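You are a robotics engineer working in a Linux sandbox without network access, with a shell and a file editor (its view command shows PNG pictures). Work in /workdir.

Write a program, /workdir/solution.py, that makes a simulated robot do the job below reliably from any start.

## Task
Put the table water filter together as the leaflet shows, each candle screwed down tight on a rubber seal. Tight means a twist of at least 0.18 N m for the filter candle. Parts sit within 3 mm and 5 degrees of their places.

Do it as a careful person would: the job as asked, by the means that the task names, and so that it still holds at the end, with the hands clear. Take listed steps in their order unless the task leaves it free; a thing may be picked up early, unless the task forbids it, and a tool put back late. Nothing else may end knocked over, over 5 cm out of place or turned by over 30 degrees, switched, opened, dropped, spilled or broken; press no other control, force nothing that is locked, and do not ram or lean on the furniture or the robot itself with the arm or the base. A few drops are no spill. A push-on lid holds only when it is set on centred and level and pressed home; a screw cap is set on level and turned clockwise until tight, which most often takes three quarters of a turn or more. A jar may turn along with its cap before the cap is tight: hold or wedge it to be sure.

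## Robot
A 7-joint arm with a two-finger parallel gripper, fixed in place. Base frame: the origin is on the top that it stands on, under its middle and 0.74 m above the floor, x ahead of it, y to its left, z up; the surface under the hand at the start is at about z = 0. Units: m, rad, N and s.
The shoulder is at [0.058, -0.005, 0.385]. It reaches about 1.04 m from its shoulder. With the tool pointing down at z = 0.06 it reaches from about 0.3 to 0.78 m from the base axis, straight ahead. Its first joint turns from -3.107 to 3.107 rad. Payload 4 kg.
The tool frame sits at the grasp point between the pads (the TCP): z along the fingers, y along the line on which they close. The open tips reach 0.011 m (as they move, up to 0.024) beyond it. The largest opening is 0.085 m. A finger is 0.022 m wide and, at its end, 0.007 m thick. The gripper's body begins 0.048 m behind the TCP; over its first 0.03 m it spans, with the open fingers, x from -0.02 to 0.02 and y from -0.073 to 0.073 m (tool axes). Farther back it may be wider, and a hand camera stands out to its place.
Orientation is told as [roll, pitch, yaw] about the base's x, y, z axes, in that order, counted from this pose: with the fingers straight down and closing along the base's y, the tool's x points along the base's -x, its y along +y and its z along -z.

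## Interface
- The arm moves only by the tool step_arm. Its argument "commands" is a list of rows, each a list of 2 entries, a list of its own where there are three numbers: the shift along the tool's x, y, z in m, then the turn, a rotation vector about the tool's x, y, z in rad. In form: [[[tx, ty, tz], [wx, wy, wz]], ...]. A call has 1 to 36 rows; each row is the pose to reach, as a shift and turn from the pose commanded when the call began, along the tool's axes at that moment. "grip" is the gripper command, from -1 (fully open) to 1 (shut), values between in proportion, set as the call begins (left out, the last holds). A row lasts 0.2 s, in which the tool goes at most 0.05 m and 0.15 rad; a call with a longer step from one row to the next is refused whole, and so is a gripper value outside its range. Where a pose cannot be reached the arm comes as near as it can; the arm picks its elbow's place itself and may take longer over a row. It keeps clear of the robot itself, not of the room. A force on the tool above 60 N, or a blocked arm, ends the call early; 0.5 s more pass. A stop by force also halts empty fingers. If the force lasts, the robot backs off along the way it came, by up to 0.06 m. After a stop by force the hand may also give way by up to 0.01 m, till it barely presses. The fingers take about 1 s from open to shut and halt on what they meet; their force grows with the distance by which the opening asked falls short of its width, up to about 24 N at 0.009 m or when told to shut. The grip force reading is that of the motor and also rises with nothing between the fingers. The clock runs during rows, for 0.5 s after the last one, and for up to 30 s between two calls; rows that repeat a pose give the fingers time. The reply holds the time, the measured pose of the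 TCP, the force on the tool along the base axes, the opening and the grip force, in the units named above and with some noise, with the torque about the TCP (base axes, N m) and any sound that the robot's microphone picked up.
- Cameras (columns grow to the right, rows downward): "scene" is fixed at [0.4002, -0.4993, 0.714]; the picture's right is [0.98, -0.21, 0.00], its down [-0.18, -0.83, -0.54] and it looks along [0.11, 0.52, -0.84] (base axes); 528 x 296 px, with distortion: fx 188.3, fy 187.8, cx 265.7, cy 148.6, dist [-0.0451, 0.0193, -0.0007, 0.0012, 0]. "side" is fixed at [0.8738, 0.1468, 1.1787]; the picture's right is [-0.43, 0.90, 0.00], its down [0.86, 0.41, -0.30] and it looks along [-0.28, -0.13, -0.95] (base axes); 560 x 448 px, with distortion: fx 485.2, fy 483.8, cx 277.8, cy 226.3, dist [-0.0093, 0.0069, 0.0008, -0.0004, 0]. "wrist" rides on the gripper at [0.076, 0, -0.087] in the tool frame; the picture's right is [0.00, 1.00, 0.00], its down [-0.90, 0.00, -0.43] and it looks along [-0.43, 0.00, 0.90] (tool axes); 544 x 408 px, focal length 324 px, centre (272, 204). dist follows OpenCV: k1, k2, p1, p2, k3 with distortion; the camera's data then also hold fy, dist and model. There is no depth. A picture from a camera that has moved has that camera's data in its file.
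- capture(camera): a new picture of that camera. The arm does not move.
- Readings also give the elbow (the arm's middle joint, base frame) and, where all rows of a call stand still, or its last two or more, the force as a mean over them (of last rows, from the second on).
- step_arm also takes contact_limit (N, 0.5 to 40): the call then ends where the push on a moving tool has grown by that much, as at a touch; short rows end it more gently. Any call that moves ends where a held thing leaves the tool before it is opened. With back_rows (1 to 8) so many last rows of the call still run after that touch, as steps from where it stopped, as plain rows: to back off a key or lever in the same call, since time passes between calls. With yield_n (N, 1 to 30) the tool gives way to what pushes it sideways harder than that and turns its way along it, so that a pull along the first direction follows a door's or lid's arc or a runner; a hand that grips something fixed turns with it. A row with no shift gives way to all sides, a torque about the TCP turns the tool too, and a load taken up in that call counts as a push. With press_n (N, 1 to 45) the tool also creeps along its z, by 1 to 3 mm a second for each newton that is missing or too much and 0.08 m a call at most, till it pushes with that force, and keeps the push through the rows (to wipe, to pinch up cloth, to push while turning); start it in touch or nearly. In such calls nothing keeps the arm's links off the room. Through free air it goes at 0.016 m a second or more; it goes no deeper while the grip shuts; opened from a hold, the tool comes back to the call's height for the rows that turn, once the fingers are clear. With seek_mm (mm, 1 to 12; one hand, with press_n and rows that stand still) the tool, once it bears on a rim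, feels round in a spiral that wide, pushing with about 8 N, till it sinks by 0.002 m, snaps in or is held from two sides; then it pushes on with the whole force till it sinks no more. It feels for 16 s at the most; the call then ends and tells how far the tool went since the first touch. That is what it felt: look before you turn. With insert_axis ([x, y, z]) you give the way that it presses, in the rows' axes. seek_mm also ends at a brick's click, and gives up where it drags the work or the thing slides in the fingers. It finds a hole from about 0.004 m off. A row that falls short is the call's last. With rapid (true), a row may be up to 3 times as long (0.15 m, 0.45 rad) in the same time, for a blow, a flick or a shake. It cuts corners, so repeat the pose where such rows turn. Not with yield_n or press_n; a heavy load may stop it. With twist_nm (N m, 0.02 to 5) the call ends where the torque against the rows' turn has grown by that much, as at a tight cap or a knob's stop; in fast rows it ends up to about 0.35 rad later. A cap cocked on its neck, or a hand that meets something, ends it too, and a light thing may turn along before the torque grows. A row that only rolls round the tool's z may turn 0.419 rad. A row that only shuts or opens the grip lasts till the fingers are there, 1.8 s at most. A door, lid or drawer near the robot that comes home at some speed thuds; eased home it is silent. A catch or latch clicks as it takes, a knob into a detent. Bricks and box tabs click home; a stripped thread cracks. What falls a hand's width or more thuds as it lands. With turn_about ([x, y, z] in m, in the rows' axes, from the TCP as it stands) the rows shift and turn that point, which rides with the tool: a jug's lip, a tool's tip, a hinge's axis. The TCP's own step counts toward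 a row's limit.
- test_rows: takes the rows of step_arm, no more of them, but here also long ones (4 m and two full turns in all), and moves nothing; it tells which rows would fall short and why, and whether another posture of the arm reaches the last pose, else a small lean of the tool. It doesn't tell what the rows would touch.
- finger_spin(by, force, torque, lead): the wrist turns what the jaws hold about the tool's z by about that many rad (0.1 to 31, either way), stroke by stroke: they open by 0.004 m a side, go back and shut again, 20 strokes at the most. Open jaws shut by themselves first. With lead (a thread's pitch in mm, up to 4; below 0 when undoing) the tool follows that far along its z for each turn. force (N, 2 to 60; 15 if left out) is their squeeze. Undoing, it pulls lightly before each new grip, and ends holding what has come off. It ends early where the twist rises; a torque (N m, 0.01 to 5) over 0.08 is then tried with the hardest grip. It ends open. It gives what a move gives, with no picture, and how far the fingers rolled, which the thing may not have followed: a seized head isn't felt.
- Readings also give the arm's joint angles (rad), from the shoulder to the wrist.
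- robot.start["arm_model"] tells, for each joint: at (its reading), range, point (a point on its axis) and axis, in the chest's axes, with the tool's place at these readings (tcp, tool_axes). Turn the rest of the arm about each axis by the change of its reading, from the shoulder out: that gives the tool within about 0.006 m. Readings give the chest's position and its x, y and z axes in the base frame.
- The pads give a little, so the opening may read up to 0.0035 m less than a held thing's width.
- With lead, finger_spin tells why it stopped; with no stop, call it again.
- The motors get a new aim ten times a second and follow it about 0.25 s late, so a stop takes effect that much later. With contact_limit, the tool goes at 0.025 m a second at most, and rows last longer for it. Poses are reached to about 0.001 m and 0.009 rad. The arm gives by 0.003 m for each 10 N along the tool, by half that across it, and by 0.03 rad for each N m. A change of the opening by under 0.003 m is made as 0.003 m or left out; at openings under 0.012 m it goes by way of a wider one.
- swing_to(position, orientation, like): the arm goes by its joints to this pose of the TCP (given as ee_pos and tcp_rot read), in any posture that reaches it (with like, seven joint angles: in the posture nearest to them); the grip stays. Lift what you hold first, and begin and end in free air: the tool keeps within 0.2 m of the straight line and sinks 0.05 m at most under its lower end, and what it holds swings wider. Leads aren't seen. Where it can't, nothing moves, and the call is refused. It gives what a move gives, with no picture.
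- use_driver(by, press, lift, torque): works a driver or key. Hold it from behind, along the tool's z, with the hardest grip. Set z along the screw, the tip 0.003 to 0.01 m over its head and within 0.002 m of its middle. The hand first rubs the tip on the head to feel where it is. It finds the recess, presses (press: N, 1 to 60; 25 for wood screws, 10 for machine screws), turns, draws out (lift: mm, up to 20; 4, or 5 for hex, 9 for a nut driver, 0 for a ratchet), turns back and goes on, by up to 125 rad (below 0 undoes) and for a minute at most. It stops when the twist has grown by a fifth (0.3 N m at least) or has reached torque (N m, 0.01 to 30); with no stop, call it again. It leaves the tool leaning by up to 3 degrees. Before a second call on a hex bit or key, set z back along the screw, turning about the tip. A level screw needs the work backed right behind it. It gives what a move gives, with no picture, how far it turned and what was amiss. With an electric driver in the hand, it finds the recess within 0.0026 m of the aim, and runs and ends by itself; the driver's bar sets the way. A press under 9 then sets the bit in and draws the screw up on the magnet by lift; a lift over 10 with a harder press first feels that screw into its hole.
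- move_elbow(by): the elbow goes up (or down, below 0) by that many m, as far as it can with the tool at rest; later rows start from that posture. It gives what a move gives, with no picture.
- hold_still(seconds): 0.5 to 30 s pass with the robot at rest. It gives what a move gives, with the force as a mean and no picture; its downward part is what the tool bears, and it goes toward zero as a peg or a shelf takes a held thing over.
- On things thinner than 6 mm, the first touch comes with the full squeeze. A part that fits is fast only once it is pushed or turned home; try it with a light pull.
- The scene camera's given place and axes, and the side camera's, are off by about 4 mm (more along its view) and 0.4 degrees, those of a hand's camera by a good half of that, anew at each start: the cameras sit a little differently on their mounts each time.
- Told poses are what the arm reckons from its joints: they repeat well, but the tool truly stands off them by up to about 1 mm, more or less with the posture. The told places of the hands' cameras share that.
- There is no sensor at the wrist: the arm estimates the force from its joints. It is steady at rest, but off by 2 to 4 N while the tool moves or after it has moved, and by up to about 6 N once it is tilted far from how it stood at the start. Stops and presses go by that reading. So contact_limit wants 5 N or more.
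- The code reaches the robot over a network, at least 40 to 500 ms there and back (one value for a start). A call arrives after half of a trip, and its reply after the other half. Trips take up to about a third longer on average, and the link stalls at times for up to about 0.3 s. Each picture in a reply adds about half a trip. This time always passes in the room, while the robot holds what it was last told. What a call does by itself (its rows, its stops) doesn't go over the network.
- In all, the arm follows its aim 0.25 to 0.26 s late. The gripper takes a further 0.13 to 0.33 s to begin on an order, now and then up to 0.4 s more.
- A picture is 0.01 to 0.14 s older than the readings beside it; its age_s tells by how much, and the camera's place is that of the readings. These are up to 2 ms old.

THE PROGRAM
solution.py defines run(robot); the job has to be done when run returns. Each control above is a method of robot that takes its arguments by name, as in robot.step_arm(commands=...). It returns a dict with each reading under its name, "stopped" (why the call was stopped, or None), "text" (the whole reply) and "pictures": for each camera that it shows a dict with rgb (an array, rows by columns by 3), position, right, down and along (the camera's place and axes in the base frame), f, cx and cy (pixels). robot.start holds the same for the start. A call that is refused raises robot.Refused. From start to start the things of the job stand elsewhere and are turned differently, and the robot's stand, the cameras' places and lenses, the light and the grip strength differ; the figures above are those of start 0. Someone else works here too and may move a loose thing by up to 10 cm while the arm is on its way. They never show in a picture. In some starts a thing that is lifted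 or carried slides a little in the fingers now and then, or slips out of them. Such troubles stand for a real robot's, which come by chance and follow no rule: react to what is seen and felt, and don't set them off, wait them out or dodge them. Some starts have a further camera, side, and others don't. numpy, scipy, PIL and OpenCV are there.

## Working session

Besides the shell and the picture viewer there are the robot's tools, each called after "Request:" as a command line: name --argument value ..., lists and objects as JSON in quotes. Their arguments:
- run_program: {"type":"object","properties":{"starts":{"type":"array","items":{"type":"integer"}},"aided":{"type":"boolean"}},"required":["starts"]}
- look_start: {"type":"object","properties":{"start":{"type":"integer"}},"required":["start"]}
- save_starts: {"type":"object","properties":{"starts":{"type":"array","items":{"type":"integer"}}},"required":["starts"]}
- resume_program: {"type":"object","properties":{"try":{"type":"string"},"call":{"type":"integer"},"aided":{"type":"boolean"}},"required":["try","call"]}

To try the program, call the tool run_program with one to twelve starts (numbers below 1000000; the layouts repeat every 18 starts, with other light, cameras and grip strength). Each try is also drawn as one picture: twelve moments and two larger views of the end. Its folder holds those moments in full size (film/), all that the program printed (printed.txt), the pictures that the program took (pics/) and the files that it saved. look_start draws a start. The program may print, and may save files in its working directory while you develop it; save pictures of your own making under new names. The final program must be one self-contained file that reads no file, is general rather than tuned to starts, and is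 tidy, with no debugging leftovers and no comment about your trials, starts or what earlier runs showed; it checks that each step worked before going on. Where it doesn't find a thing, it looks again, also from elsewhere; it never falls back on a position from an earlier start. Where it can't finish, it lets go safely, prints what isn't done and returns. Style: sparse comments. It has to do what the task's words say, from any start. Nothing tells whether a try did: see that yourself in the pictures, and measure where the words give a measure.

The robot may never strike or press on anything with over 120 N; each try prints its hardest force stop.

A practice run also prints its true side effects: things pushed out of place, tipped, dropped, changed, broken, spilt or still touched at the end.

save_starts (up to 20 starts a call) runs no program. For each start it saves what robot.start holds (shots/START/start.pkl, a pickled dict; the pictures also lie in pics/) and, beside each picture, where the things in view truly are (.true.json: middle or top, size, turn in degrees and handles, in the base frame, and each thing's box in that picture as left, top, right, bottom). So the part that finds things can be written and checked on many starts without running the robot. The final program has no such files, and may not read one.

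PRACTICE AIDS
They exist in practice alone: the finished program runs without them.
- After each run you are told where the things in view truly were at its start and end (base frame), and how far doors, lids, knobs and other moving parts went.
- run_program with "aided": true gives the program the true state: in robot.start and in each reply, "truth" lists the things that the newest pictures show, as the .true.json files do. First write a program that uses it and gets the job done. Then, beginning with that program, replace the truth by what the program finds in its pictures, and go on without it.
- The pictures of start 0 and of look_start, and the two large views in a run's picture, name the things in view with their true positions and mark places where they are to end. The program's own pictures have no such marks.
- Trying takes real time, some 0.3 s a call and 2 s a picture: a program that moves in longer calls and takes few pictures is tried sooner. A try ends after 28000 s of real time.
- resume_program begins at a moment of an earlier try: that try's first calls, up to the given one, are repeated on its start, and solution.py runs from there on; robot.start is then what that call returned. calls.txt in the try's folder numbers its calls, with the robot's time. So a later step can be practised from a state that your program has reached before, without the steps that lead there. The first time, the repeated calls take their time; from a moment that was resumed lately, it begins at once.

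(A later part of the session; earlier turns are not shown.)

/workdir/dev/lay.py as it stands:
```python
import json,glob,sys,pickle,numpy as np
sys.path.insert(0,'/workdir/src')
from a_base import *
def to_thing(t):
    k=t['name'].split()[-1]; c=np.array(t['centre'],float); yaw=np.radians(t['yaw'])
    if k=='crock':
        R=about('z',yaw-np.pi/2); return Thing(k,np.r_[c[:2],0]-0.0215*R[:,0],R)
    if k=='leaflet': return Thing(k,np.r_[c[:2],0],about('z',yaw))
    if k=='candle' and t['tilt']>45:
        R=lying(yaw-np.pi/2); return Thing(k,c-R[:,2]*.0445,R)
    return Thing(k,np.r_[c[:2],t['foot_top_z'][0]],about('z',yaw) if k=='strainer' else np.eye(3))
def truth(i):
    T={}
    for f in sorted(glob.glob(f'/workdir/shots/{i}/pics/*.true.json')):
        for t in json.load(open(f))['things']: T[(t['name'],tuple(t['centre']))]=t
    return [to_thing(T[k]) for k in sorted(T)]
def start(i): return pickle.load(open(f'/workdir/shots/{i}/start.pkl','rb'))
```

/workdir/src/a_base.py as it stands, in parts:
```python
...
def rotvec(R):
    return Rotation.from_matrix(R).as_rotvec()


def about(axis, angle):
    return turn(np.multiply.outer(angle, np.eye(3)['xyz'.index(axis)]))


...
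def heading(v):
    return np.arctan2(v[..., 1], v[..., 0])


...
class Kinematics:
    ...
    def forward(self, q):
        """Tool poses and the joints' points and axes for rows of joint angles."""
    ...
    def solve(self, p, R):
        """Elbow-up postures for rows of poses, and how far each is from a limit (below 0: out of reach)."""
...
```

View /workdir/runs/013_start0/film.png

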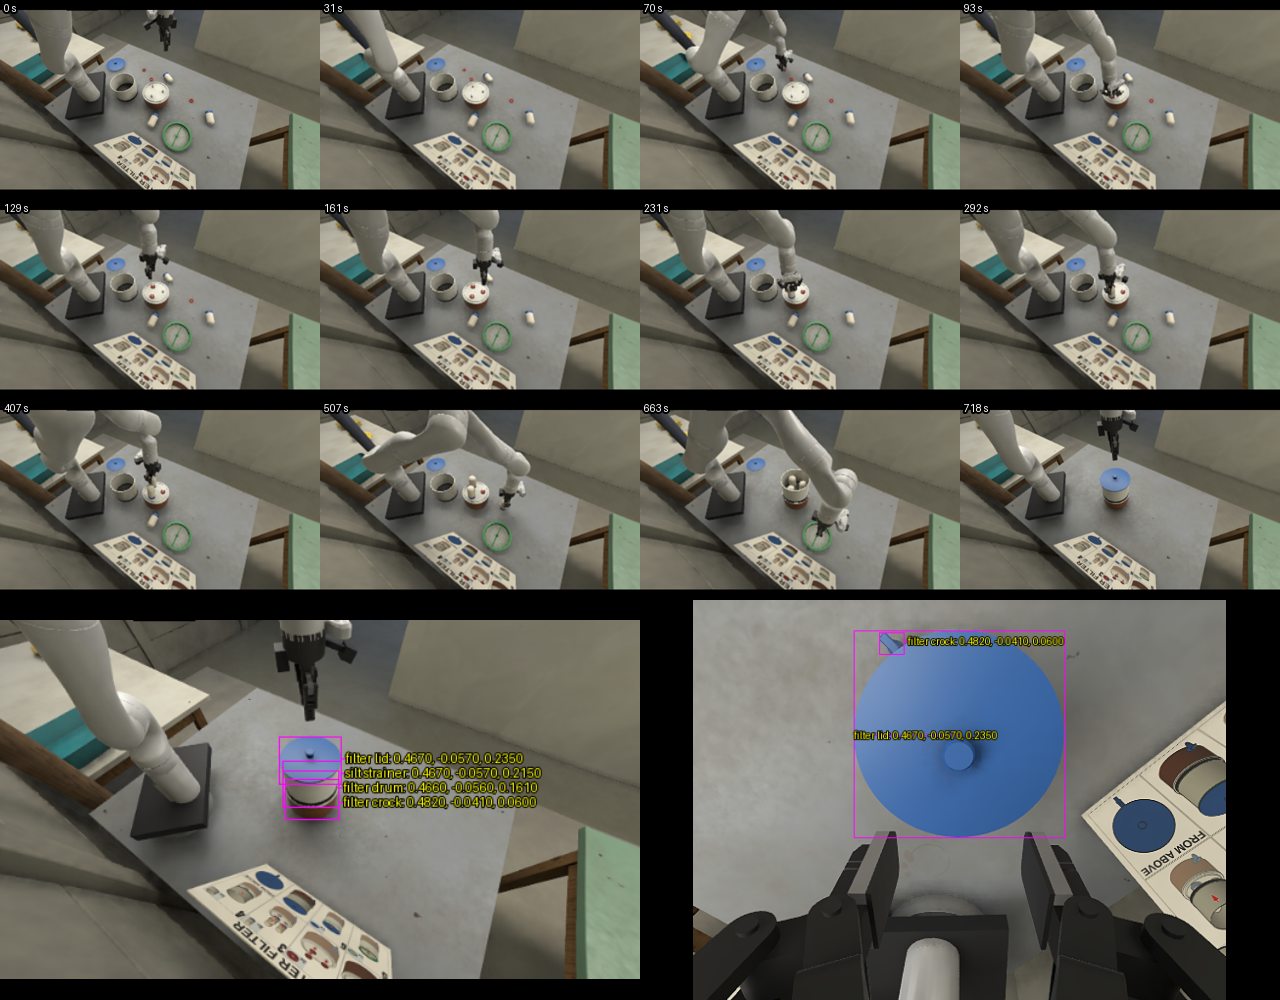

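```bash
cd /workdir; sed -e 's/step_arm<//' runs/013_start0/printed.txt | cut -c1-190 | grep -v "picture" | sed -n '1,48p'; grep -n "Setback" runs/013_start0/printed.txt
```

```text
  1 t1/1 survey<insist n3 p[0.5405 0.0567 0.4607] q[-0.38 0.57 -0.96 1.13 0.46 1.65 2.68] F[-1.0 -0.8 -0.2] Tz-0.04 w0.0851 g0.0 
  2 t8/4 swing_to<swing<survey n0 p[0.2832 0.2526 0.4953] q[0.68 -0.12 -0.04 1.72 -0.14 1.31 0.52] F[0.9 -0.8 -1.0] Tz-0.02 w0.0851 g0.0 
  3 t9/5 views<survey n1 p[0.283 0.2526 0.4963] q[0.68 -0.12 -0.04 1.72 -0.14 1.31 0.52] F[0.5 -0.7 -1.3] Tz-0.09 w0.0851 g0.1 
  5 t13/7 views<survey n8 p[0.5918 0.2336 0.5089] q[0.5 0.32 0.19 1.23 -0.15 1.16 0.21] F[1.3 -0.2 0.7] Tz-0.14 w0.0851 g0.1 
  7 t17/9 views<survey n11 p[0.6511 -0.1683 0.5088] q[0.02 0.43 0.49 1.12 -0.23 1.2 0.07] F[-0.5 -2.1 1.1] Tz0.06 w0.0851 g0.1 
  9 t21/12 views<survey n9 p[0.3384 -0.2452 0.5126] q[0.03 -0.13 0.54 1.68 0.25 1.28 -0.56] F[1.1 -1.2 1.4] Tz-0.04 w0.0851 g0.1 
 11 t24/13 views<survey n9 p[0.3605 0.0011 0.5006] q[0.39 -0.19 0.3 1.73 0.07 1.41 -0.09] F[1.1 -0.2 2.7] Tz-0.14 w0.0851 g0.1 
 13 t27/16 views<survey n13 p[0.1701 0.3353 0.4032] q[0.93 0.04 -0.3 1.83 -0.03 1.14 0.36] F[1.3 -0.5 0.0] Tz0.0 w0.0851 g0.0 
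 15 t31/18 views<survey n7 p[0.4214 0.4216 0.4127] q[0.87 0.35 -0.02 1.48 0.05 0.96 -0.12] F[0.0 -1.1 1.0] Tz-0.05 w0.0851 g0.1 
 17 t34/19 views<survey n9 p[0.4897 0.0801 0.4208] q[0.41 0.18 0.25 1.63 -0.02 1.16 -0.17] F[0.3 -1.3 0.5] Tz-0.1 w0.0851 g0.0 
 19 t36/21 views<survey n10 p[0.8397 0.0007 0.4054] q[0.1 0.76 0.23 0.93 -0.23 0.86 0.12] F[-0.6 -1.6 -0.4] Tz-0.09 w0.0851 g0.0 
 21 t41/24 views<survey n12 p[0.5505 -0.3336 0.4393] q[-0.29 0.44 0.47 1.29 -0.22 1.1 0.05] F[0.7 -1.7 2.4] Tz0.0 w0.0851 g0.1 
 23 t45/26 travel<calibrate n11 p[0.5519 -0.1973 0.3278] q[-0.29 0.47 0.12 1.52 -0.04 0.98 1.04] F[0.0 -1.2 0.4] Tz-0.05 w0.0851 g0.0 
 24 t48/28 travel<calibrate n11 p[0.5012 -0.0626 0.2459] q[-0.3 0.52 -0.23 1.75 0.14 0.89 1.97] F[0.3 -1.8 1.8] Tz-0.02 w0.0851 g0.1 
 26 t51/31 travel<calibrate n12 p[0.4577 -0.0038 0.3306] q[0.03 0.29 0.05 1.77 -0.02 1.08 0.59] F[0.5 -1.0 0.7] Tz-0.14 w0.0851 g0.0 
 28 t55/33 travel<calibrate n12 p[0.4754 -0.0205 0.2447] q[0.19 0.46 0.34 1.86 -0.2 0.86 -0.58] F[0.9 -0.6 1.8] Tz0.07 w0.0851 g0.1 
 30 t58/36 travel<calibrate n13 p[0.4357 -0.0318 0.2802] q[0.49 0.37 0.77 1.95 -0.32 0.95 -1.8] F[1.6 0.3 0.1] Tz-0.02 w0.0851 g0.1 
 31 t61/38 swing_to<swing<travel n0 p[0.435 -0.0324 0.2799] q[-0.07 0.32 0.03 1.92 -0.0 0.9 -2.14] F[1.0 -0.8 0.9] Tz-0.12 w0.0851 g0.1 
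 33 t65/40 travel<pick n13 p[0.422 0.2704 0.1675] q[0.42 0.68 -0.33 1.81 0.32 0.71 -1.6] F[-0.1 -2.3 0.8] Tz0.03 w0.0464 g0.0 
 35 t68/42 pick<fetch n3 p[0.4219 0.2695 0.0665] q[0.47 0.88 -0.25 1.84 0.42 0.47 -1.68] F[-0.3 -2.0 0.1] Tz-0.03 w0.0464 g0.0 
 37 t70/44 pick<fetch n9 p[0.4222 0.2697 0.0329] q[0.49 0.95 -0.21 1.83 0.44 0.4 -1.69] F[0.0 -1.5 2.6] Tz-0.07 w0.0464 g0.1 
 38 t71/45 pick<fetch n2 p[0.4222 0.2682 0.0264] q[0.51 0.96 -0.19 1.83 0.44 0.39 -1.7] F[0.6 -1.0 1.4] Tz0.09 w0.0464 g0.1 
 39 t73/46 grip<pick n1 p[0.4224 0.2682 0.0267] q[0.51 0.96 -0.19 1.83 0.44 0.39 -1.7] F[0.4 -1.0 1.7] Tz0.08 w0.0304 g5.7 
 40 t76/49 rise<pick n6 p[0.4219 0.2681 0.1654] q[0.41 0.68 -0.34 1.81 0.34 0.71 -1.62] F[1.6 -0.4 -0.3] Tz-0.04 w0.03 g5.3 
      in hand off [ 0.3 -0.8 -0.3]
 42 t79/53 travel<land n10 p[0.4346 -0.0903 0.2157] q[-0.44 0.46 -0.28 1.99 0.2 0.71 -1.14] F[1.7 -0.3 1.1] Tz0.05 w0.03 g5.7 
      in hand off [-0.2 -0.8  0. ]
 44 t80/55 land<fit_seal n1 p[0.4348 -0.09 0.1781] q[-0.41 0.54 -0.24 2.02 0.23 0.6 -1.18] F[1.1 -1.2 1.8] Tz-0.07 w0.0304 g6.0 
      in hand off [-0.  -0.6  0.4]
 46 t82/57 land<fit_seal n2 p[0.4347 -0.0895 0.1546] q[-0.39 0.59 -0.21 2.04 0.25 0.53 -1.2] F[-0.1 -1.6 1.4] Tz0.03 w0.0304 g5.7 
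 47 t84/59 land<fit_seal n5 p[0.4348 -0.0893 0.1409] q[-0.37 0.62 -0.19 2.05 0.26 0.48 -1.21] F[1.5 -1.7 -0.5] Tz0.05 w0.0315 g8.6 stopped in row 5: the force on the tool changed by as much 
 48 t85/60 grip<let_go n1 p[0.4347 -0.0896 0.1417] q[-0.37 0.62 -0.19 2.05 0.26 0.49 -1.21] F[0.0 -1.4 1.5] Tz-0.11 w0.046 g0.0 
 49 t87/61 rise<let_go n6 p[0.4341 -0.0891 0.2123] q[-0.42 0.47 -0.25 2.0 0.18 0.7 -1.14] F[1.1 -0.7 1.6] Tz-0.15 w0.046 g0.0 
 51 t89/62 fit_seal<fit n5 p[0.4341 -0.0891 0.1818] q[-0.4 0.53 -0.23 2.02 0.2 0.61 -1.15] F[0.4 -0.7 2.0] Tz-0.02 w0.0181 g0.0 
 52 t90/63 fit_seal<fit n2 p[0.4342 -0.0893 0.1524] q[-0.38 0.6 -0.2 2.04 0.22 0.53 -1.17] F[0.6 -0.4 1.9] Tz0.02 w0.0181 g0.0 
 53 t92/65 fit_seal<fit n8 p[0.4347 -0.0892 0.132] q[-0.36 0.64 -0.17 2.06 0.23 0.46 -1.18] F[-1.5 -0.5 19.0] Tz-0.01 w0.0184 g1.0 
 54 t93/66 fit_seal<fit n1 p[0.4332 -0.0887 0.1543] q[-0.39 0.59 -0.21 2.05 0.23 0.52 -1.18] F[-0.1 -2.8 -1.5] Tz-0.09 w0.0181 g0.0 
 55 t95/67 fit_seal<fit n4 p[0.4337 -0.0893 0.2332] q[-0.43 0.43 -0.26 1.96 0.15 0.77 -1.11] F[-0.3 -2.0 -0.5] Tz-0.02 w0.0604 g0.1 
 57 t98/69 travel<pick n9 p[0.465 0.1473 0.1651] q[0.03 0.68 -0.47 1.87 0.46 0.7 -0.95] F[0.0 -0.6 -0.4] Tz0.0 w0.0464 g0.0 
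 59 t100/70 pick<fetch n3 p[0.4646 0.1457 0.0671] q[0.13 0.87 -0.31 1.91 0.56 0.45 -1.03] F[0.1 -1.2 0.9] Tz-0.03 w0.0464 g0.1 
 61 t102/72 pick<fetch n9 p[0.4656 0.1461 0.0323] q[0.18 0.94 -0.25 1.9 0.59 0.37 -1.06] F[0.1 -0.9 2.9] Tz0.03 w0.0464 g0.1 
 62 t103/73 pick<fetch n2 p[0.4653 0.145 0.0264] q[0.17 0.95 -0.24 1.91 0.59 0.35 -1.06] F[-0.6 -1.1 2.2] Tz0.07 w0.0464 g0.0 
 63 t105/74 grip<pick n1 p[0.4653 0.1449 0.0266] q[0.17 0.95 -0.24 1.91 0.59 0.35 -1.06] F[-0.7 -1.2 2.6] Tz0.07 w0.03 g5.8 
 64 t107/76 rise<pick n6 p[0.4652 0.1461 0.1657] q[0.02 0.68 -0.48 1.88 0.46 0.69 -0.94] F[0.4 -0.2 0.7] Tz-0.08 w0.03 g6.1 
      in hand off [0.4 0.3 0.1]
 66 t110/79 travel<land n5 p[0.4538 -0.0123 0.217] q[-0.38 0.51 -0.48 1.95 0.34 0.76 -0.74] F[-0.2 0.0 0.2] Tz0.01 w0.03 g5.5 
      in hand off [ 0.5 -0.4  0.4]
 68 t112/81 land<fit_seal n2 p[0.4566 -0.0108 0.1775] q[-0.33 0.59 -0.42 1.98 0.39 0.65 -0.79] F[0.5 -2.1 -0.6] Tz-0.06 w0.03 g5.5 
```

```bash
cd /workdir; sed -e 's/step_arm<//' -e 's/stopped in row/STOP/' runs/013_start0/printed.txt | cut -c1-150 | grep -v -e "picture" -e "in hand" | awk '{t=substr($2,2); split(t,a,"/"); if (a[1]>=222 && a[1]<=312) print}' | sed -e 's/ F\[[^]]* \([^ ]*\)\]/ Fz\1/' ; echo; sed -e 's/step_arm<//' runs/013_start0/printed.txt | grep -v -e "picture" -e "in hand" | awk '{t=substr($2,2); split(t,a,"/"); if (a[1]>=470 && a[1]<=545) print}' | sed -e 's/ F\[.*//' | grep -e travel
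```

```text
147 t223/185 roll<screw_down n33 p[0.4343 -0.0887 0.1893] q[-0.96 0.86 -1.17 2.0 0.99 1.01 1.56] Fz2.1 Tz0.03 w0.0583 g0.0 
148 t225/187 grip<screw_down n1 p[0.4342 -0.0887 0.1893] q[-0.96 0.86 -1.17 2.0 0.99 1.01 1.56] Fz2.3 Tz0.0 w0.0445 g23.7 
149 t231/197 roll<screw_down n26 p[0.4338 -0.0887 0.188] q[-0.36 0.51 -0.17 2.02 0.14 0.62 -1.49] Fz0.8 Tz0.03 w0.0445 g24.0 
150 t233/200 roll<screw_down n6 p[0.434 -0.0888 0.1877] q[-0.2 0.5 0.05 2.03 -0.04 0.61 -2.11] Fz1.3 Tz-0.09 w0.0445 g23.6 
151 t234/201 grip<screw_down n1 p[0.434 -0.0886 0.1877] q[-0.18 0.5 0.06 2.03 -0.03 0.61 -2.13] Fz0.8 Tz-0.08 w0.0587 g0.0 
152 t241/205 roll<screw_down n32 p[0.4341 -0.0892 0.1878] q[-0.97 0.87 -1.18 2.0 1.0 1.01 1.61] Fz1.4 Tz-0.1 w0.0587 g0.0 
153 t243/207 grip<screw_down n1 p[0.4345 -0.0892 0.1877] q[-0.97 0.87 -1.18 2.0 1.0 1.01 1.61] Fz1.8 Tz-0.07 w0.0452 g24.3 
154 t251/221 roll<screw_down n27 p[0.4337 -0.0883 0.1866] q[-0.35 0.51 -0.16 2.02 0.14 0.62 -1.48] Fz1.4 Tz-0.01 w0.0452 g23.4 
155 t253/225 roll<screw_down n6 p[0.4341 -0.0883 0.1864] q[-0.19 0.5 0.07 2.03 -0.05 0.61 -2.1] Fz-0.1 Tz-0.09 w0.0452 g23.2 
156 t255/226 grip<screw_down n1 p[0.434 -0.0887 0.1863] q[-0.18 0.5 0.07 2.03 -0.05 0.6 -2.11] Fz0.3 Tz-0.01 w0.0583 g0.2 
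157 t262/231 roll<screw_down n32 p[0.4342 -0.0891 0.187] q[-0.97 0.87 -1.18 2.0 1.01 1.01 1.59] Fz-0.7 Tz-0.09 w0.0583 g0.0 
158 t264/233 grip<screw_down n1 p[0.4342 -0.089 0.1869] q[-0.96 0.87 -1.18 2.0 1.01 1.01 1.59] Fz-0.5 Tz-0.12 w0.0445 g23.2 
159 t274/253 roll<screw_down n26 p[0.434 -0.0881 0.1857] q[-0.34 0.52 -0.16 2.02 0.15 0.62 -1.48] Fz0.0 Tz0.08 w0.0445 g23.3 
160 t276/257 roll<screw_down n6 p[0.4343 -0.0884 0.1855] q[-0.18 0.51 0.07 2.03 -0.05 0.61 -2.1] Fz1.9 Tz-0.08 w0.0445 g23.1 
161 t278/258 grip<screw_down n1 p[0.4343 -0.089 0.1851] q[-0.17 0.51 0.08 2.03 -0.04 0.61 -2.11] Fz1.3 Tz-0.07 w0.0583 g0.0 
162 t285/263 roll<screw_down n32 p[0.4341 -0.0887 0.1854] q[-0.96 0.88 -1.18 2.0 1.01 1.0 1.6] Fz0.4 Tz-0.08 w0.0583 g0.0 
163 t287/265 grip<screw_down n1 p[0.4339 -0.089 0.1858] q[-0.96 0.88 -1.18 2.0 1.0 1.01 1.6] Fz1.4 Tz-0.08 w0.0448 g23.7 
164 t292/275 roll<screw_down n19 p[0.434 -0.0883 0.1848] q[-0.58 0.56 -0.49 2.02 0.44 0.65 -0.64] Fz0.8 Tz0.01 w0.0448 g23.5 
165 t294/281 roll<screw_down n28 p[0.4342 -0.0883 0.1847] q[-0.5 0.54 -0.37 2.02 0.33 0.63 -0.93] Fz1.0 Tz-0.03 w0.0448 g23.3 STOP 10: the 
166 t295/283 tighten<screw_down n2 p[0.4342 -0.0883 0.1847] q[-0.49 0.54 -0.36 2.02 0.33 0.63 -0.94] Fz1.1 Tz0.08 w0.0448 g23.0 
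167 t297/286 tighten<screw_down n2 p[0.4343 -0.0883 0.1846] q[-0.49 0.54 -0.36 2.02 0.32 0.63 -0.95] Fz1.2 Tz0.29 w0.0448 g23.4 
168 t298/288 tighten<screw_down n2 p[0.4343 -0.0883 0.1846] q[-0.48 0.54 -0.35 2.02 0.32 0.64 -0.96] Fz1.1 Tz0.26 w0.0448 g23.7 
169 t299/290 tighten<screw_down n2 p[0.4343 -0.0883 0.1846] q[-0.48 0.54 -0.34 2.01 0.32 0.64 -0.98] Fz1.2 Tz0.25 w0.0448 g23.5 
170 t300/293 tighten<screw_down n2 p[0.4343 -0.0883 0.1846] q[-0.47 0.54 -0.34 2.02 0.31 0.63 -0.99] Fz2.0 Tz0.49 w0.0452 g24.0 
171 t301/295 grip<let_go n1 p[0.4343 -0.0885 0.1846] q[-0.48 0.54 -0.34 2.02 0.3 0.63 -0.99] Fz0.9 Tz-0.07 w0.0663 g0.1 
172 t303/296 rise<let_go n6 p[0.4342 -0.0879 0.3247] q[-0.56 0.3 -0.41 1.82 0.14 1.05 -0.84] Fz-0.5 Tz-0.02 w0.0663 g0.0 
174 t307/299 travel<pick n11 p[0.6866 -0.3116 0.1792] q[-0.96 1.22 -0.49 0.9 -0.39 1.08 -0.69] Fz2.1 Tz0.1 w0.0553 g0.1 
176 t308/300 pick<fetch n3 p[0.7385 -0.293 0.0931] q[-0.85 1.42 -0.47 0.72 -0.4 1.03 -0.67] Fz0.3 Tz0.05 w0.0553 g0.1 
178 t312/303 pick<fetch n15 p[0.7675 -0.2804 0.0459] q[-0.77 1.56 -0.46 0.52 -0.4 1.07 -0.69] Fz0.9 Tz-0.18 w0.0553 g0.1 

256 t470/523 travel<pick n11 p[0.4254 -0.2938 0.176] q[-1.41 1.2 -0.9 1.28 0.21 1.34 1.48]
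265 t485/537 travel<set_down n13 p[0.4628 -0.237 0.1919] q[-0.87 1.12 -0.73 1.08 0.46 1.66 1.25]
266 t488/540 travel<set_down n12 p[0.6622 -0.0821 0.1831] q[0.11 1.3 -0.38 0.74 1.09 1.76 0.83]
273 t500/550 travel<pick n15 p[0.6414 -0.159 0.2152] q[-0.5 0.92 -0.52 1.14 0.44 1.18 -0.27]
282 t511/561 travel<land n5 p[0.5121 -0.0688 0.3064] q[-0.56 0.52 -0.63 1.61 0.34 1.12 -0.42]
283 t513/564 swing_to<swing<travel n0 p[0.512 -0.0683 0.3066] q[-0.15 0.44 0.0 1.62 -0.0 1.08 -0.11]
```

```bash
cd /workdir; cat dev/x6.py | cut -c1-220; cut -c1-200 runs/011_start0/printed.txt | head -40
```

```text
def run(robot):
    x=X(robot); pi=np.pi; C=STUDS.mean(0)
    s=np.array([.539,-.342]); R=yawed(np.radians(138))@DOWN
    x.swing([*s,.35],R); x.go([*s,.06],R,grip=1-2*.03/.085,rest=1); x.snap('str'); x.go([*s,.02],R,contact_limit=5,step=.003); tr(x,'strainer'); x.go([*s,.06],R)
    R=yawed(np.radians(228))@DOWN; x.go([*s,.06],R); x.go([*s,.02],R,contact_limit=5,step=.003); tr(x,'strainer'); x.go([*s,.03],R); x.go([*s,.03],R)
    x.grip(0); tr(x,'strainer'); x.go([*s,.33],R); x.snap('str'); tr(x,'strainer')
    x.swing([*C,.33],R); x.snap('str'); g=C+[.002,0]; x.go([*g,.262],R,rest=1); x.snap('str'); tr(x,'strainer')
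    x.go([*g,.22],R,contact_limit=8,step=.004); tr(x,'strainer'); tr(x,'drum'); x.grip(.03); tr(x,'strainer'); x.go([*g,.35],R); x.view([*C,.2],pi,0,.26,'stron'); tr(x,'strainer')
    s=np.array([.181,.394]); R=yawed(4.0)@DOWN
    x.swing([*s,.35],R); x.go([*s,.07],R,grip=1-2*.04/.085,rest=1); x.snap('lid'); x.go([*s,.03],R,contact_limit=5,step=.003); x.go([*s,.044],R); x.go([*s,.044],R); x.grip(0); tr(x,'lid')
    x.go([*s,.33],R); x.snap('lid'); tr(x,'lid'); R=yawed(pi)@DOWN
    x.swing([*C,.36],R); x.snap('lid'); x.go([*g,.28],R,rest=1); x.snap('lid'); tr(x,'lid')
    x.go([*g,.24],R,contact_limit=8,step=.004); tr(x,'lid'); x.grip(.04); tr(x,'lid'); x.go([*g,.38],R); x.view([*C,.2],pi,0,.26,'lidon'); tr(x,'lid'); x.view([*C,.2],pi,.6,.26,'lidon')
    x.save()
swing [0.4501 0.0501 0.2999] err [ 0.1  0.1 -0.1] [0.003 0.001 0.002]  F [1.0, -0.2, 0.9] T [0.11, 0.22, 0.03] w 0.0851 0.1 t 3.2 
[0.098, 0.319, -0.03, 1.841, 0.007, 0.981, 2.669]
roll [0.567, 0.346, 0.585, 1.855, -0.223, 1.007, 2.107] 0.7789
roll [0.949, 0.529, 1.211, 1.869, -0.55, 1.136, 1.662] 0.7449
roll [1.042, 0.923, 1.73, 1.874, -0.911, 1.504, 1.265] 0.6341
roll [1.002, 1.086, 1.887, 1.868, -1.009, 1.695, 0.574] 0.5751
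roll [0.948, 1.225, 2.028, 1.871, -1.086, 1.871, -0.122] 0.522
roll [0.881, 1.354, 2.164, 1.864, -1.145, 2.046, -0.843] 0.47
roll [0.876, 1.36, 2.173, 1.869, -1.15, 2.056, -1.641] 0.4681
swing [0.4503 0.0499 0.2997] err [ 0.3 -0.1 -0.3] [ 0.001  0.002 -0.002]  F [0.5, -2.0, 1.8] T [0.22, -0.03, -0.1] w 0.0851 0.1 t 26.2 
one [1.042, 0.922, 1.728, 1.876, -0.913, 1.504, -1.937]
swing [0.4504 0.0504 0.3001] err [0.4 0.4 0.1] [-0.002  0.003 -0.004]  F [-0.1, -2.0, 1.2] T [0.39, -0.21, -0.1] w 0.0851 0.0 t 45.8 
swing [0.4502 0.0501 0.2996] err [ 0.2  0.1 -0.4] [-0.002 -0.003  0.004]  F [0.8, 0.0, 0.7] T [0.04, 0.08, -0.1] w 0.0851 0.1 t 62.8 
[0.157, 0.318, 0.038, 1.845, -0.01, 0.977, -2.911]
swing [0.4504 0.0503 0.2999] err [ 0.4  0.3 -0.1] [ 0.003 -0.    -0.005]  F [1.4, -0.5, 1.5] T [0.15, 0.16, 0.02] w 0.0851 0.0 t 71.7 
rest [0.106, 0.321, -0.021, 1.841, 0.003, 0.981, -0.133]
rest [0.106, 0.321, -0.021, 1.841, 0.003, 0.981, -0.133]
shift [0, 0, 0.1] [0.11, 0.49, -0.017, 1.981, 0.009, 0.67, -0.136]
shift [0, 0.15, 0] [-0.272, 0.508, -0.019, 1.948, 0.009, 0.688, 0.246]
shift [0.1, 0, 0] [-0.211, 0.672, -0.009, 1.607, 0.005, 0.866, 0.197]
shift [0, -0.3, 0] [0.393, 0.726, 0.009, 1.492, -0.005, 0.925, -0.386]
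shift [-0.1, 0.15, -0.1] [0.131, 0.316, 0.014, 1.845, -0.01, 0.977, -0.115]
turn [0.4, 0, 0] [-0.239, 0.365, -0.073, 1.871, -0.436, 1.023, 0.421]
turn [-0.4, 0, 0] [0.131, 0.319, 0.012, 1.84, -0.01, 0.984, -0.112]
turn [0, 0.4, 0] [0.213, 0.113, 0.04, 2.222, 0.15, 0.419, -0.298]
[0.691, 0.372, 0.756, 1.866, -0.297, 1.018, 0.188]
rest [0.689, 0.37, 0.756, 1.866, -0.297, 1.016, 0.188]
rest [0.689, 0.37, 0.756, 1.866, -0.297, 1.016, 0.188]
shift [0, 0, 0.1] [0.571, 0.543, 0.621, 2.0, -0.459, 0.74, 0.33]
shift [0, 0, -0.1] [0.679, 0.368, 0.74, 1.862, -0.288, 1.019, 0.182]
no ik [0.5, -0.2, 0.5]
grip 0.0850 [0.4497 0.0497 0.3   ]   F [1.5, -0.5, 1.2] T [0.11, 0.13, -0.07] w 0.0851 0.1 t 109.0 
no ik [0.5, -0.2, 0.5]
grip 0.0850 [0.4498 0.0497 0.3   ]   F [1.5, -0.5, 1.1] T [0.12, 0.12, -0.06] w 0.0851 0.0 t 110.5 
no ik [0.5, -0.2, 0.5]
grip 0.0200 [0.4497 0.0497 0.3   ]   F [1.4, -0.5, 1.2] T [0.11, 0.11, -0.05] w 0.0203 0.0 t 113.0 
no ik [0.5, -0.2, 0.5]
grip 0.0200 [0.4498 0.0497 0.3   ]   F [1.6, -0.6, 1.1] T [0.12, 0.13, -0.07] w 0.0203 0.1 t 114.5 
grip 0.0850 [0.4498 0.0496 0.2999]   F [1.4, -0.5, 1.2] T [0.11, 0.12, -0.06] w 0.0851 0.0 t 117.0 
swing [ 0.5207 -0.31    0.3463] err [-0.5 -0.1  0.5] [ 0.001 -0.001  0.   ]  F [2.3, 1.0, -0.6] T [-0.07, 0.5, -0.14] w 0.0851 0.1 t 124.6 
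```

```bash
cd /workdir; cat dev/x7.py | cut -c1-220; cut -c1-200 runs/012_start0/printed.txt | head -50
```

```text
def run(robot):
    x=X(robot); pi=np.pi; x.rep=lambda *a:None
    def rows(d,w,n,**k):
        t=x.last['time']; x.last=robot.step_arm(commands=[[(np.array(d)*i/n).tolist(),(np.array(w)*i/n).tolist()] for i in range(1,n+1)],**k)
        print('  ',d,w,n,'->',x.last['joint angles'],'%.1f s'%(x.last['time']-t))
    p=[.45,0.,.3]
    def at(q7): x.swing(p,yawed(pi+q7)@DOWN); print('at',x.last['joint angles'])
    at(0); rows([0,0,0],[0,0,-1.2],3); rows([0,0,0.001],[0,0,2.4],6); rows([0,0,0],[0,0,-2.8],7); rows([0,0,0.001],[0,0,3.2],8,twist_nm=.2)
    rows([0,0,0],[0,0,-3.6],9); rows([0,0,0.001],[0,0,4],10,twist_nm=.2); rows([0,0,0],[0,0,-4.4],11); rows([0,0,0.001],[0,0,4.8],12,twist_nm=.2)
    at(0); rows([0,0,0],[0,0,-1.6],4); rows([0,0,0.001],[0,0,3.2],32,twist_nm=.2)
    for q7 in (-1.8,-2.2,-2.5,-2.8):
        at(q7); rows([0,0,.12],[0,0,0],4); rows([0,0,.03],[0,0,0],10); rows([0,0,-.15],[0,0,0],4)
    for yaw,w in ((pi,.085),(pi/2,.085),(pi/2,.02)):
        if not x.swing([.55,-.3,.3],turn([-.4,0,0])@yawed(yaw)@DOWN): continue
        x.grip(w); x.snap('hand','scene'); x.snap('hand','side')
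    x.save()
at [-0.005, 0.314, -0.005, 1.85, 0.003, 0.977, -0.002]
   [0, 0, 0] [0, 0, -1.2] 3 -> [-0.656, 0.469, -0.918, 1.829, 0.426, 1.054, 0.775] 1.8 s
   [0, 0, 0.001] [0, 0, 2.4] 6 -> [0.672, 0.403, 0.918, 1.88, -0.372, 1.038, -0.805] 2.4 s
   [0, 0, 0] [0, 0, -2.8] 7 -> [-0.794, 0.616, -1.216, 1.827, 0.635, 1.157, 0.962] 2.8 s
   [0, 0, 0.001] [0, 0, 3.2] 8 -> [0.84, 0.529, 1.232, 1.887, -0.559, 1.124, -0.995] 5.2 s
   [0, 0, 0] [0, 0, -3.6] 9 -> [-0.853, 0.815, -1.484, 1.831, 0.845, 1.326, 1.152] 3.2 s
   [0, 0, 0.001] [0, 0, 4] 10 -> [0.922, 0.719, 1.51, 1.888, -0.756, 1.288, -1.189] 3.5 s
   [0, 0, 0] [0, 0, -4.4] 11 -> [-0.831, 1.03, -1.707, 1.826, 1.014, 1.553, 1.368] 3.8 s
   [0, 0, 0.001] [0, 0, 4.8] 12 -> [0.911, 0.939, 1.737, 1.885, -0.92, 1.517, -1.395] 5.2 s
at [-0.003, 0.316, 0.0, 1.845, 0.002, 0.986, 0.003]
   [0, 0, 0] [0, 0, -1.6] 4 -> [-0.794, 0.614, -1.216, 1.826, 0.634, 1.161, 0.962] 2.0 s
   [0, 0, 0.001] [0, 0, 3.2] 32 -> [-0.29, 0.342, -0.375, 1.845, 0.148, 0.981, -1.751] 10.3 s
at [0.014, 0.311, 0.016, 1.855, -0.002, 0.974, -1.796]
   [0, 0, 0.12] [0, 0, 0] 4 -> [0.019, 0.527, 0.026, 2.012, -0.016, 0.602, -1.78] 1.5 s
   [0, 0, 0.03] [0, 0, 0] 10 -> [0.019, 0.593, 0.028, 2.037, -0.024, 0.511, -1.773] 2.7 s
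   [0, 0, -0.15] [0, 0, 0] 4 -> [0.049, 0.307, 0.061, 1.857, -0.017, 0.972, -1.778] 1.5 s
at [0.035, 0.311, 0.047, 1.855, -0.016, 0.974, -2.176]
   [0, 0, 0.12] [0, 0, 0] 4 -> [0.017, 0.529, 0.028, 2.014, -0.023, 0.6, -2.171] 1.5 s
   [0, 0, 0.03] [0, 0, 0] 10 -> [0.019, 0.593, 0.03, 2.039, -0.031, 0.508, -2.162] 2.7 s
   [0, 0, -0.15] [0, 0, 0] 4 -> [0.019, 0.309, 0.03, 1.857, -0.009, 0.97, -2.183] 1.6 s
at [0.038, 0.309, 0.051, 1.855, -0.016, 0.974, -2.48]
   [0, 0, 0.12] [0, 0, 0] 4 -> [0.021, 0.527, 0.031, 2.014, -0.023, 0.599, -2.473] 1.5 s
   [0, 0, 0.03] [0, 0, 0] 10 -> [0.023, 0.593, 0.033, 2.04, -0.033, 0.506, -2.464] 2.7 s
   [0, 0, -0.15] [0, 0, 0] 4 -> [0.028, 0.309, 0.038, 1.855, -0.01, 0.972, -2.484] 1.7 s
at [0.04, 0.309, 0.052, 1.855, -0.014, 0.976, -2.78]
   [0, 0, 0.12] [0, 0, 0] 4 -> [0.019, 0.527, 0.028, 2.012, -0.017, 0.602, -2.777] 1.5 s
   [0, 0, 0.03] [0, 0, 0] 10 -> [0.045, 0.593, 0.065, 2.039, -0.065, 0.511, -2.733] 2.8 s
   [0, 0, -0.15] [0, 0, 0] 4 -> [0.096, 0.309, 0.124, 1.859, -0.04, 0.974, -2.751] 1.6 s
```

```bash
cd /workdir; head -c 900 runs/013_start0/calls.txt; ls runs/013_start0; cat > /tmp/e1.py <<'E'
import sys,re; sys.path.insert(0,'/workdir/dev')
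from lay import *
K=Kinematics(start(0))
L=[]
for l in open('/workdir/runs/013_start0/printed.txt'):
    m=re.match(r'\s*(\d+) t(\d+)/\d+ (\S+) n(\d+) p\[.*?\] q\[(.*?)\]',l)
    if m: L.append((int(m[1]),m[3],int(m[4]),np.array(m[5].split(),float)))
def follow(q,P,Rs,w,k=0):
    q=q[None].copy()
    for p,R in zip(P,Rs):
        for _ in range(2):
            pn,Rn,pts,ax=K.forward(q); e=np.c_[p-pn,.3*rotvec(R@Rn.transpose(0,2,1))]
            J=np.concatenate([np.cross(ax,pn[:,None]-pts),.3*ax],2)*w[:,None]
            q+=(J@np.linalg.solve(J.transpose(0,2,1)@J+1e-6*np.eye(6),e[...,None]))[...,0]*w
    return q[0]
for a,b in zip(L,L[1:]):
    d=b[3]-a[3]
    if 'swing' in b[1] or np.abs(d).max()<.5 or b[0]>290: continue
    P,Rs=K.forward(np.linspace(a[3],b[3],30))[:2]
    if 'roll' in b[1]: P=np.linspace(P[0],P[-1],30); yaw=np.unwrap(heading(Rs[:,:,0])); Rs=about('z',yaw-yaw[0])@Rs[0]
    q=follow(a[3],P,Rs,np.ones(7))
    print(b[0],b[1][9:30],b[2],'q3 %.2f -> %.2f model %.2f'%(a[3][2],b[3][2],q[2]),' q7 %.2f -> %.2f'%(a[3][6],b[3][6]))
E
python3 /tmp/e1.py
```

```text
1 1.2 s step_arm
2 8.3 s swing_to
3 9.4 s step_arm
4 9.6 s capture
5 12.8 s step_arm
6 13.0 s capture
7 16.8 s step_arm
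8 17.1 s capture
9 20.6 s step_arm
10 20.8 s capture
11 23.5 s step_arm
12 23.7 s capture
13 27.3 s step_arm
14 27.5 s capture
15 30.6 s step_arm
16 30.8 s capture
17 33.5 s step_arm
18 33.7 s capture
19 36.5 s step_arm
20 36.7 s capture
21 40.7 s step_arm
22 40.9 s capture
23 44.7 s step_arm
24 47.6 s step_arm
25 47.9 s capture
26 51.2 s step_arm
27 51.4 s capture
28 54.6 s step_arm
29 54.8 s capture
30 58.4 s step_arm
31 61.2 s swing_to
32 61.4 s capture
33 65.0 s step_arm
34 65.2 s capture
35 67.5 s step_arm
36 67.7 s capture
37 70.3 s step_arm
38 71.4 s step_arm
39 72.9 s step_arm
40 75.5 s step_arm
41 75.7 s capture
42 78.6 s step_arm
43 78.8 s capture
44 80.5 s step_arm
45 80.7 s capture
46 81.9 s step_arm
47 83.8 s step_arm
48 85.3 s step_arm
49 87.2 s step_arm
5calls.txt
film
film.png
pics
printed.txt
shots.pkl
solution.py
9 views<survey 9 q3 0.49 -> 0.54 model 0.61  q7 0.07 -> -0.56
13 views<survey 13 q3 0.30 -> -0.30 model -0.26  q7 -0.09 -> 0.36
19 views<survey 10 q3 0.25 -> 0.23 model 0.22  q7 -0.17 -> 0.12
23 travel<calibrate 11 q3 0.47 -> 0.12 model 0.13  q7 0.05 -> 1.04
24 travel<calibrate 11 q3 0.12 -> -0.23 model -0.25  q7 1.04 -> 1.97
26 travel<calibrate 12 q3 -0.23 -> 0.05 model 0.07  q7 1.97 -> 0.59
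28 travel<calibrate 12 q3 0.05 -> 0.34 model 0.35  q7 0.59 -> -0.58
30 travel<calibrate 13 q3 0.34 -> 0.77 model 0.75  q7 -0.58 -> -1.80
33 travel<pick 13 q3 0.03 -> -0.33 model -0.37  q7 -2.14 -> -1.60
42 travel<land 10 q3 -0.34 -> -0.28 model -0.28  q7 -1.62 -> -1.14
84 travel<pick 9 q3 -0.48 -> -0.44 model -0.46  q7 -0.71 -> -0.18
93 travel<land 8 q3 -0.45 -> -0.51 model -0.52  q7 -0.20 -> -0.37
109 travel<pick 11 q3 -0.49 -> -0.44 model -0.45  q7 -0.34 -> -1.00
118 travel<set_down 11 q3 -0.46 -> -0.14 model -0.10  q7 -1.00 -> -1.54
119 travel<set_down 10 q3 -0.14 -> 0.18 model 0.22  q7 -1.54 -> -2.09
126 travel<pick 7 q3 0.20 -> -0.22 model -0.22  q7 -2.08 -> -1.43
135 travel<land 7 q3 -0.23 -> -0.43 model -0.46  q7 -1.43 -> -0.84
144 roll<screw_down 9 q3 -0.36 -> 0.02 model 0.02  q7 -0.99 -> -1.99
147 roll<screw_down 33 q3 0.12 -> -1.17 model -1.18  q7 -2.22 -> 1.56
149 roll<screw_down 26 q3 -1.17 -> -0.17 model -0.19  q7 1.56 -> -1.49
150 roll<screw_down 6 q3 -0.17 -> 0.05 model 0.06  q7 -1.49 -> -2.11
152 roll<screw_down 32 q3 0.06 -> -1.18 model -1.20  q7 -2.13 -> 1.61
154 roll<screw_down 27 q3 -1.18 -> -0.16 model -0.19  q7 1.61 -> -1.48
155 roll<screw_down 6 q3 -0.16 -> 0.07 model 0.07  q7 -1.48 -> -2.10
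157 roll<screw_down 32 q3 0.07 -> -1.18 model -1.18  q7 -2.11 -> 1.59
159 roll<screw_down 26 q3 -1.18 -> -0.16 model -0.21  q7 1.59 -> -1.48
160 roll<screw_down 6 q3 -0.16 -> 0.07 model 0.07  q7 -1.48 -> -2.10
162 roll<screw_down 32 q3 0.08 -> -1.18 model -1.19  q7 -2.11 -> 1.60
164 roll<screw_down 19 q3 -1.18 -> -0.49 model -0.50  q7 1.60 -> -0.64
174 travel<pick 11 q3 -0.41 -> -0.49 model -0.49  q7 -0.84 -> -0.69
183 travel<set_down 12 q3 -0.50 -> -0.08 model -0.08  q7 -0.69 -> -1.39
184 travel<set_down 12 q3 -0.08 -> 0.28 model 0.35  q7 -1.39 -> -2.14
191 travel<pick 9 q3 0.32 -> -0.16 model -0.14  q7 -2.12 -> -1.39
200 travel<land 7 q3 -0.15 -> -0.42 model -0.43  q7 -1.39 -> -0.93
207 roll<screw_down 9 q3 -0.35 -> 0.01 model 0.01  q7 -1.03 -> -2.01
210 roll<screw_down 33 q3 0.10 -> -1.17 model -1.17  q7 -2.22 -> 1.58
212 roll<screw_down 26 q3 -1.17 -> -0.18 model -0.17  q7 1.58 -> -1.51
213 roll<screw_down 6 q3 -0.18 -> 0.07 model 0.05  q7 -1.51 -> -2.11
215 roll<screw_down 32 q3 0.07 -> -1.18 model -1.17  q7 -2.11 -> 1.61
217 roll<screw_down 27 q3 -1.19 -> -0.18 model -0.19  q7 1.61 -> -1.52
218 roll<screw_down 6 q3 -0.18 -> 0.06 model 0.04  q7 -1.52 -> -2.10
220 roll<screw_down 32 q3 0.06 -> -1.19 model -1.17  q7 -2.10 -> 1.61
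222 roll<screw_down 27 q3 -1.19 -> -0.17 model -0.19  q7 1.61 -> -1.49
223 roll<screw_down 6 q3 -0.17 -> 0.06 model 0.06  q7 -1.49 -> -2.13
225 roll<screw_down 32 q3 0.06 -> -1.19 model -1.18  q7 -2.13 -> 1.62
227 roll<screw_down 19 q3 -1.19 -> -0.75 model -0.76  q7 1.62 -> 0.11
240 roll<screw_down 7 q3 -0.68 -> -0.40 model -0.40  q7 -0.07 -> -0.85
255 travel<pick 12 q3 -0.38 -> -0.64 model -0.61  q7 -0.92 -> 0.36
256 travel<pick 11 q3 -0.64 -> -0.90 model -0.91  q7 0.36 -> 1.48
265 travel<set_down 13 q3 -0.92 -> -0.73 model -0.73  q7 1.47 -> 1.25
266 travel<set_down 12 q3 -0.73 -> -0.38 model -0.35  q7 1.25 -> 0.83
273 travel<pick 15 q3 -0.37 -> -0.52 model -0.55  q7 0.82 -> -0.27
290 roll<screw_down 15 q3 0.01 -> 0.61 model 0.61  q7 -0.12 -> -1.85
```

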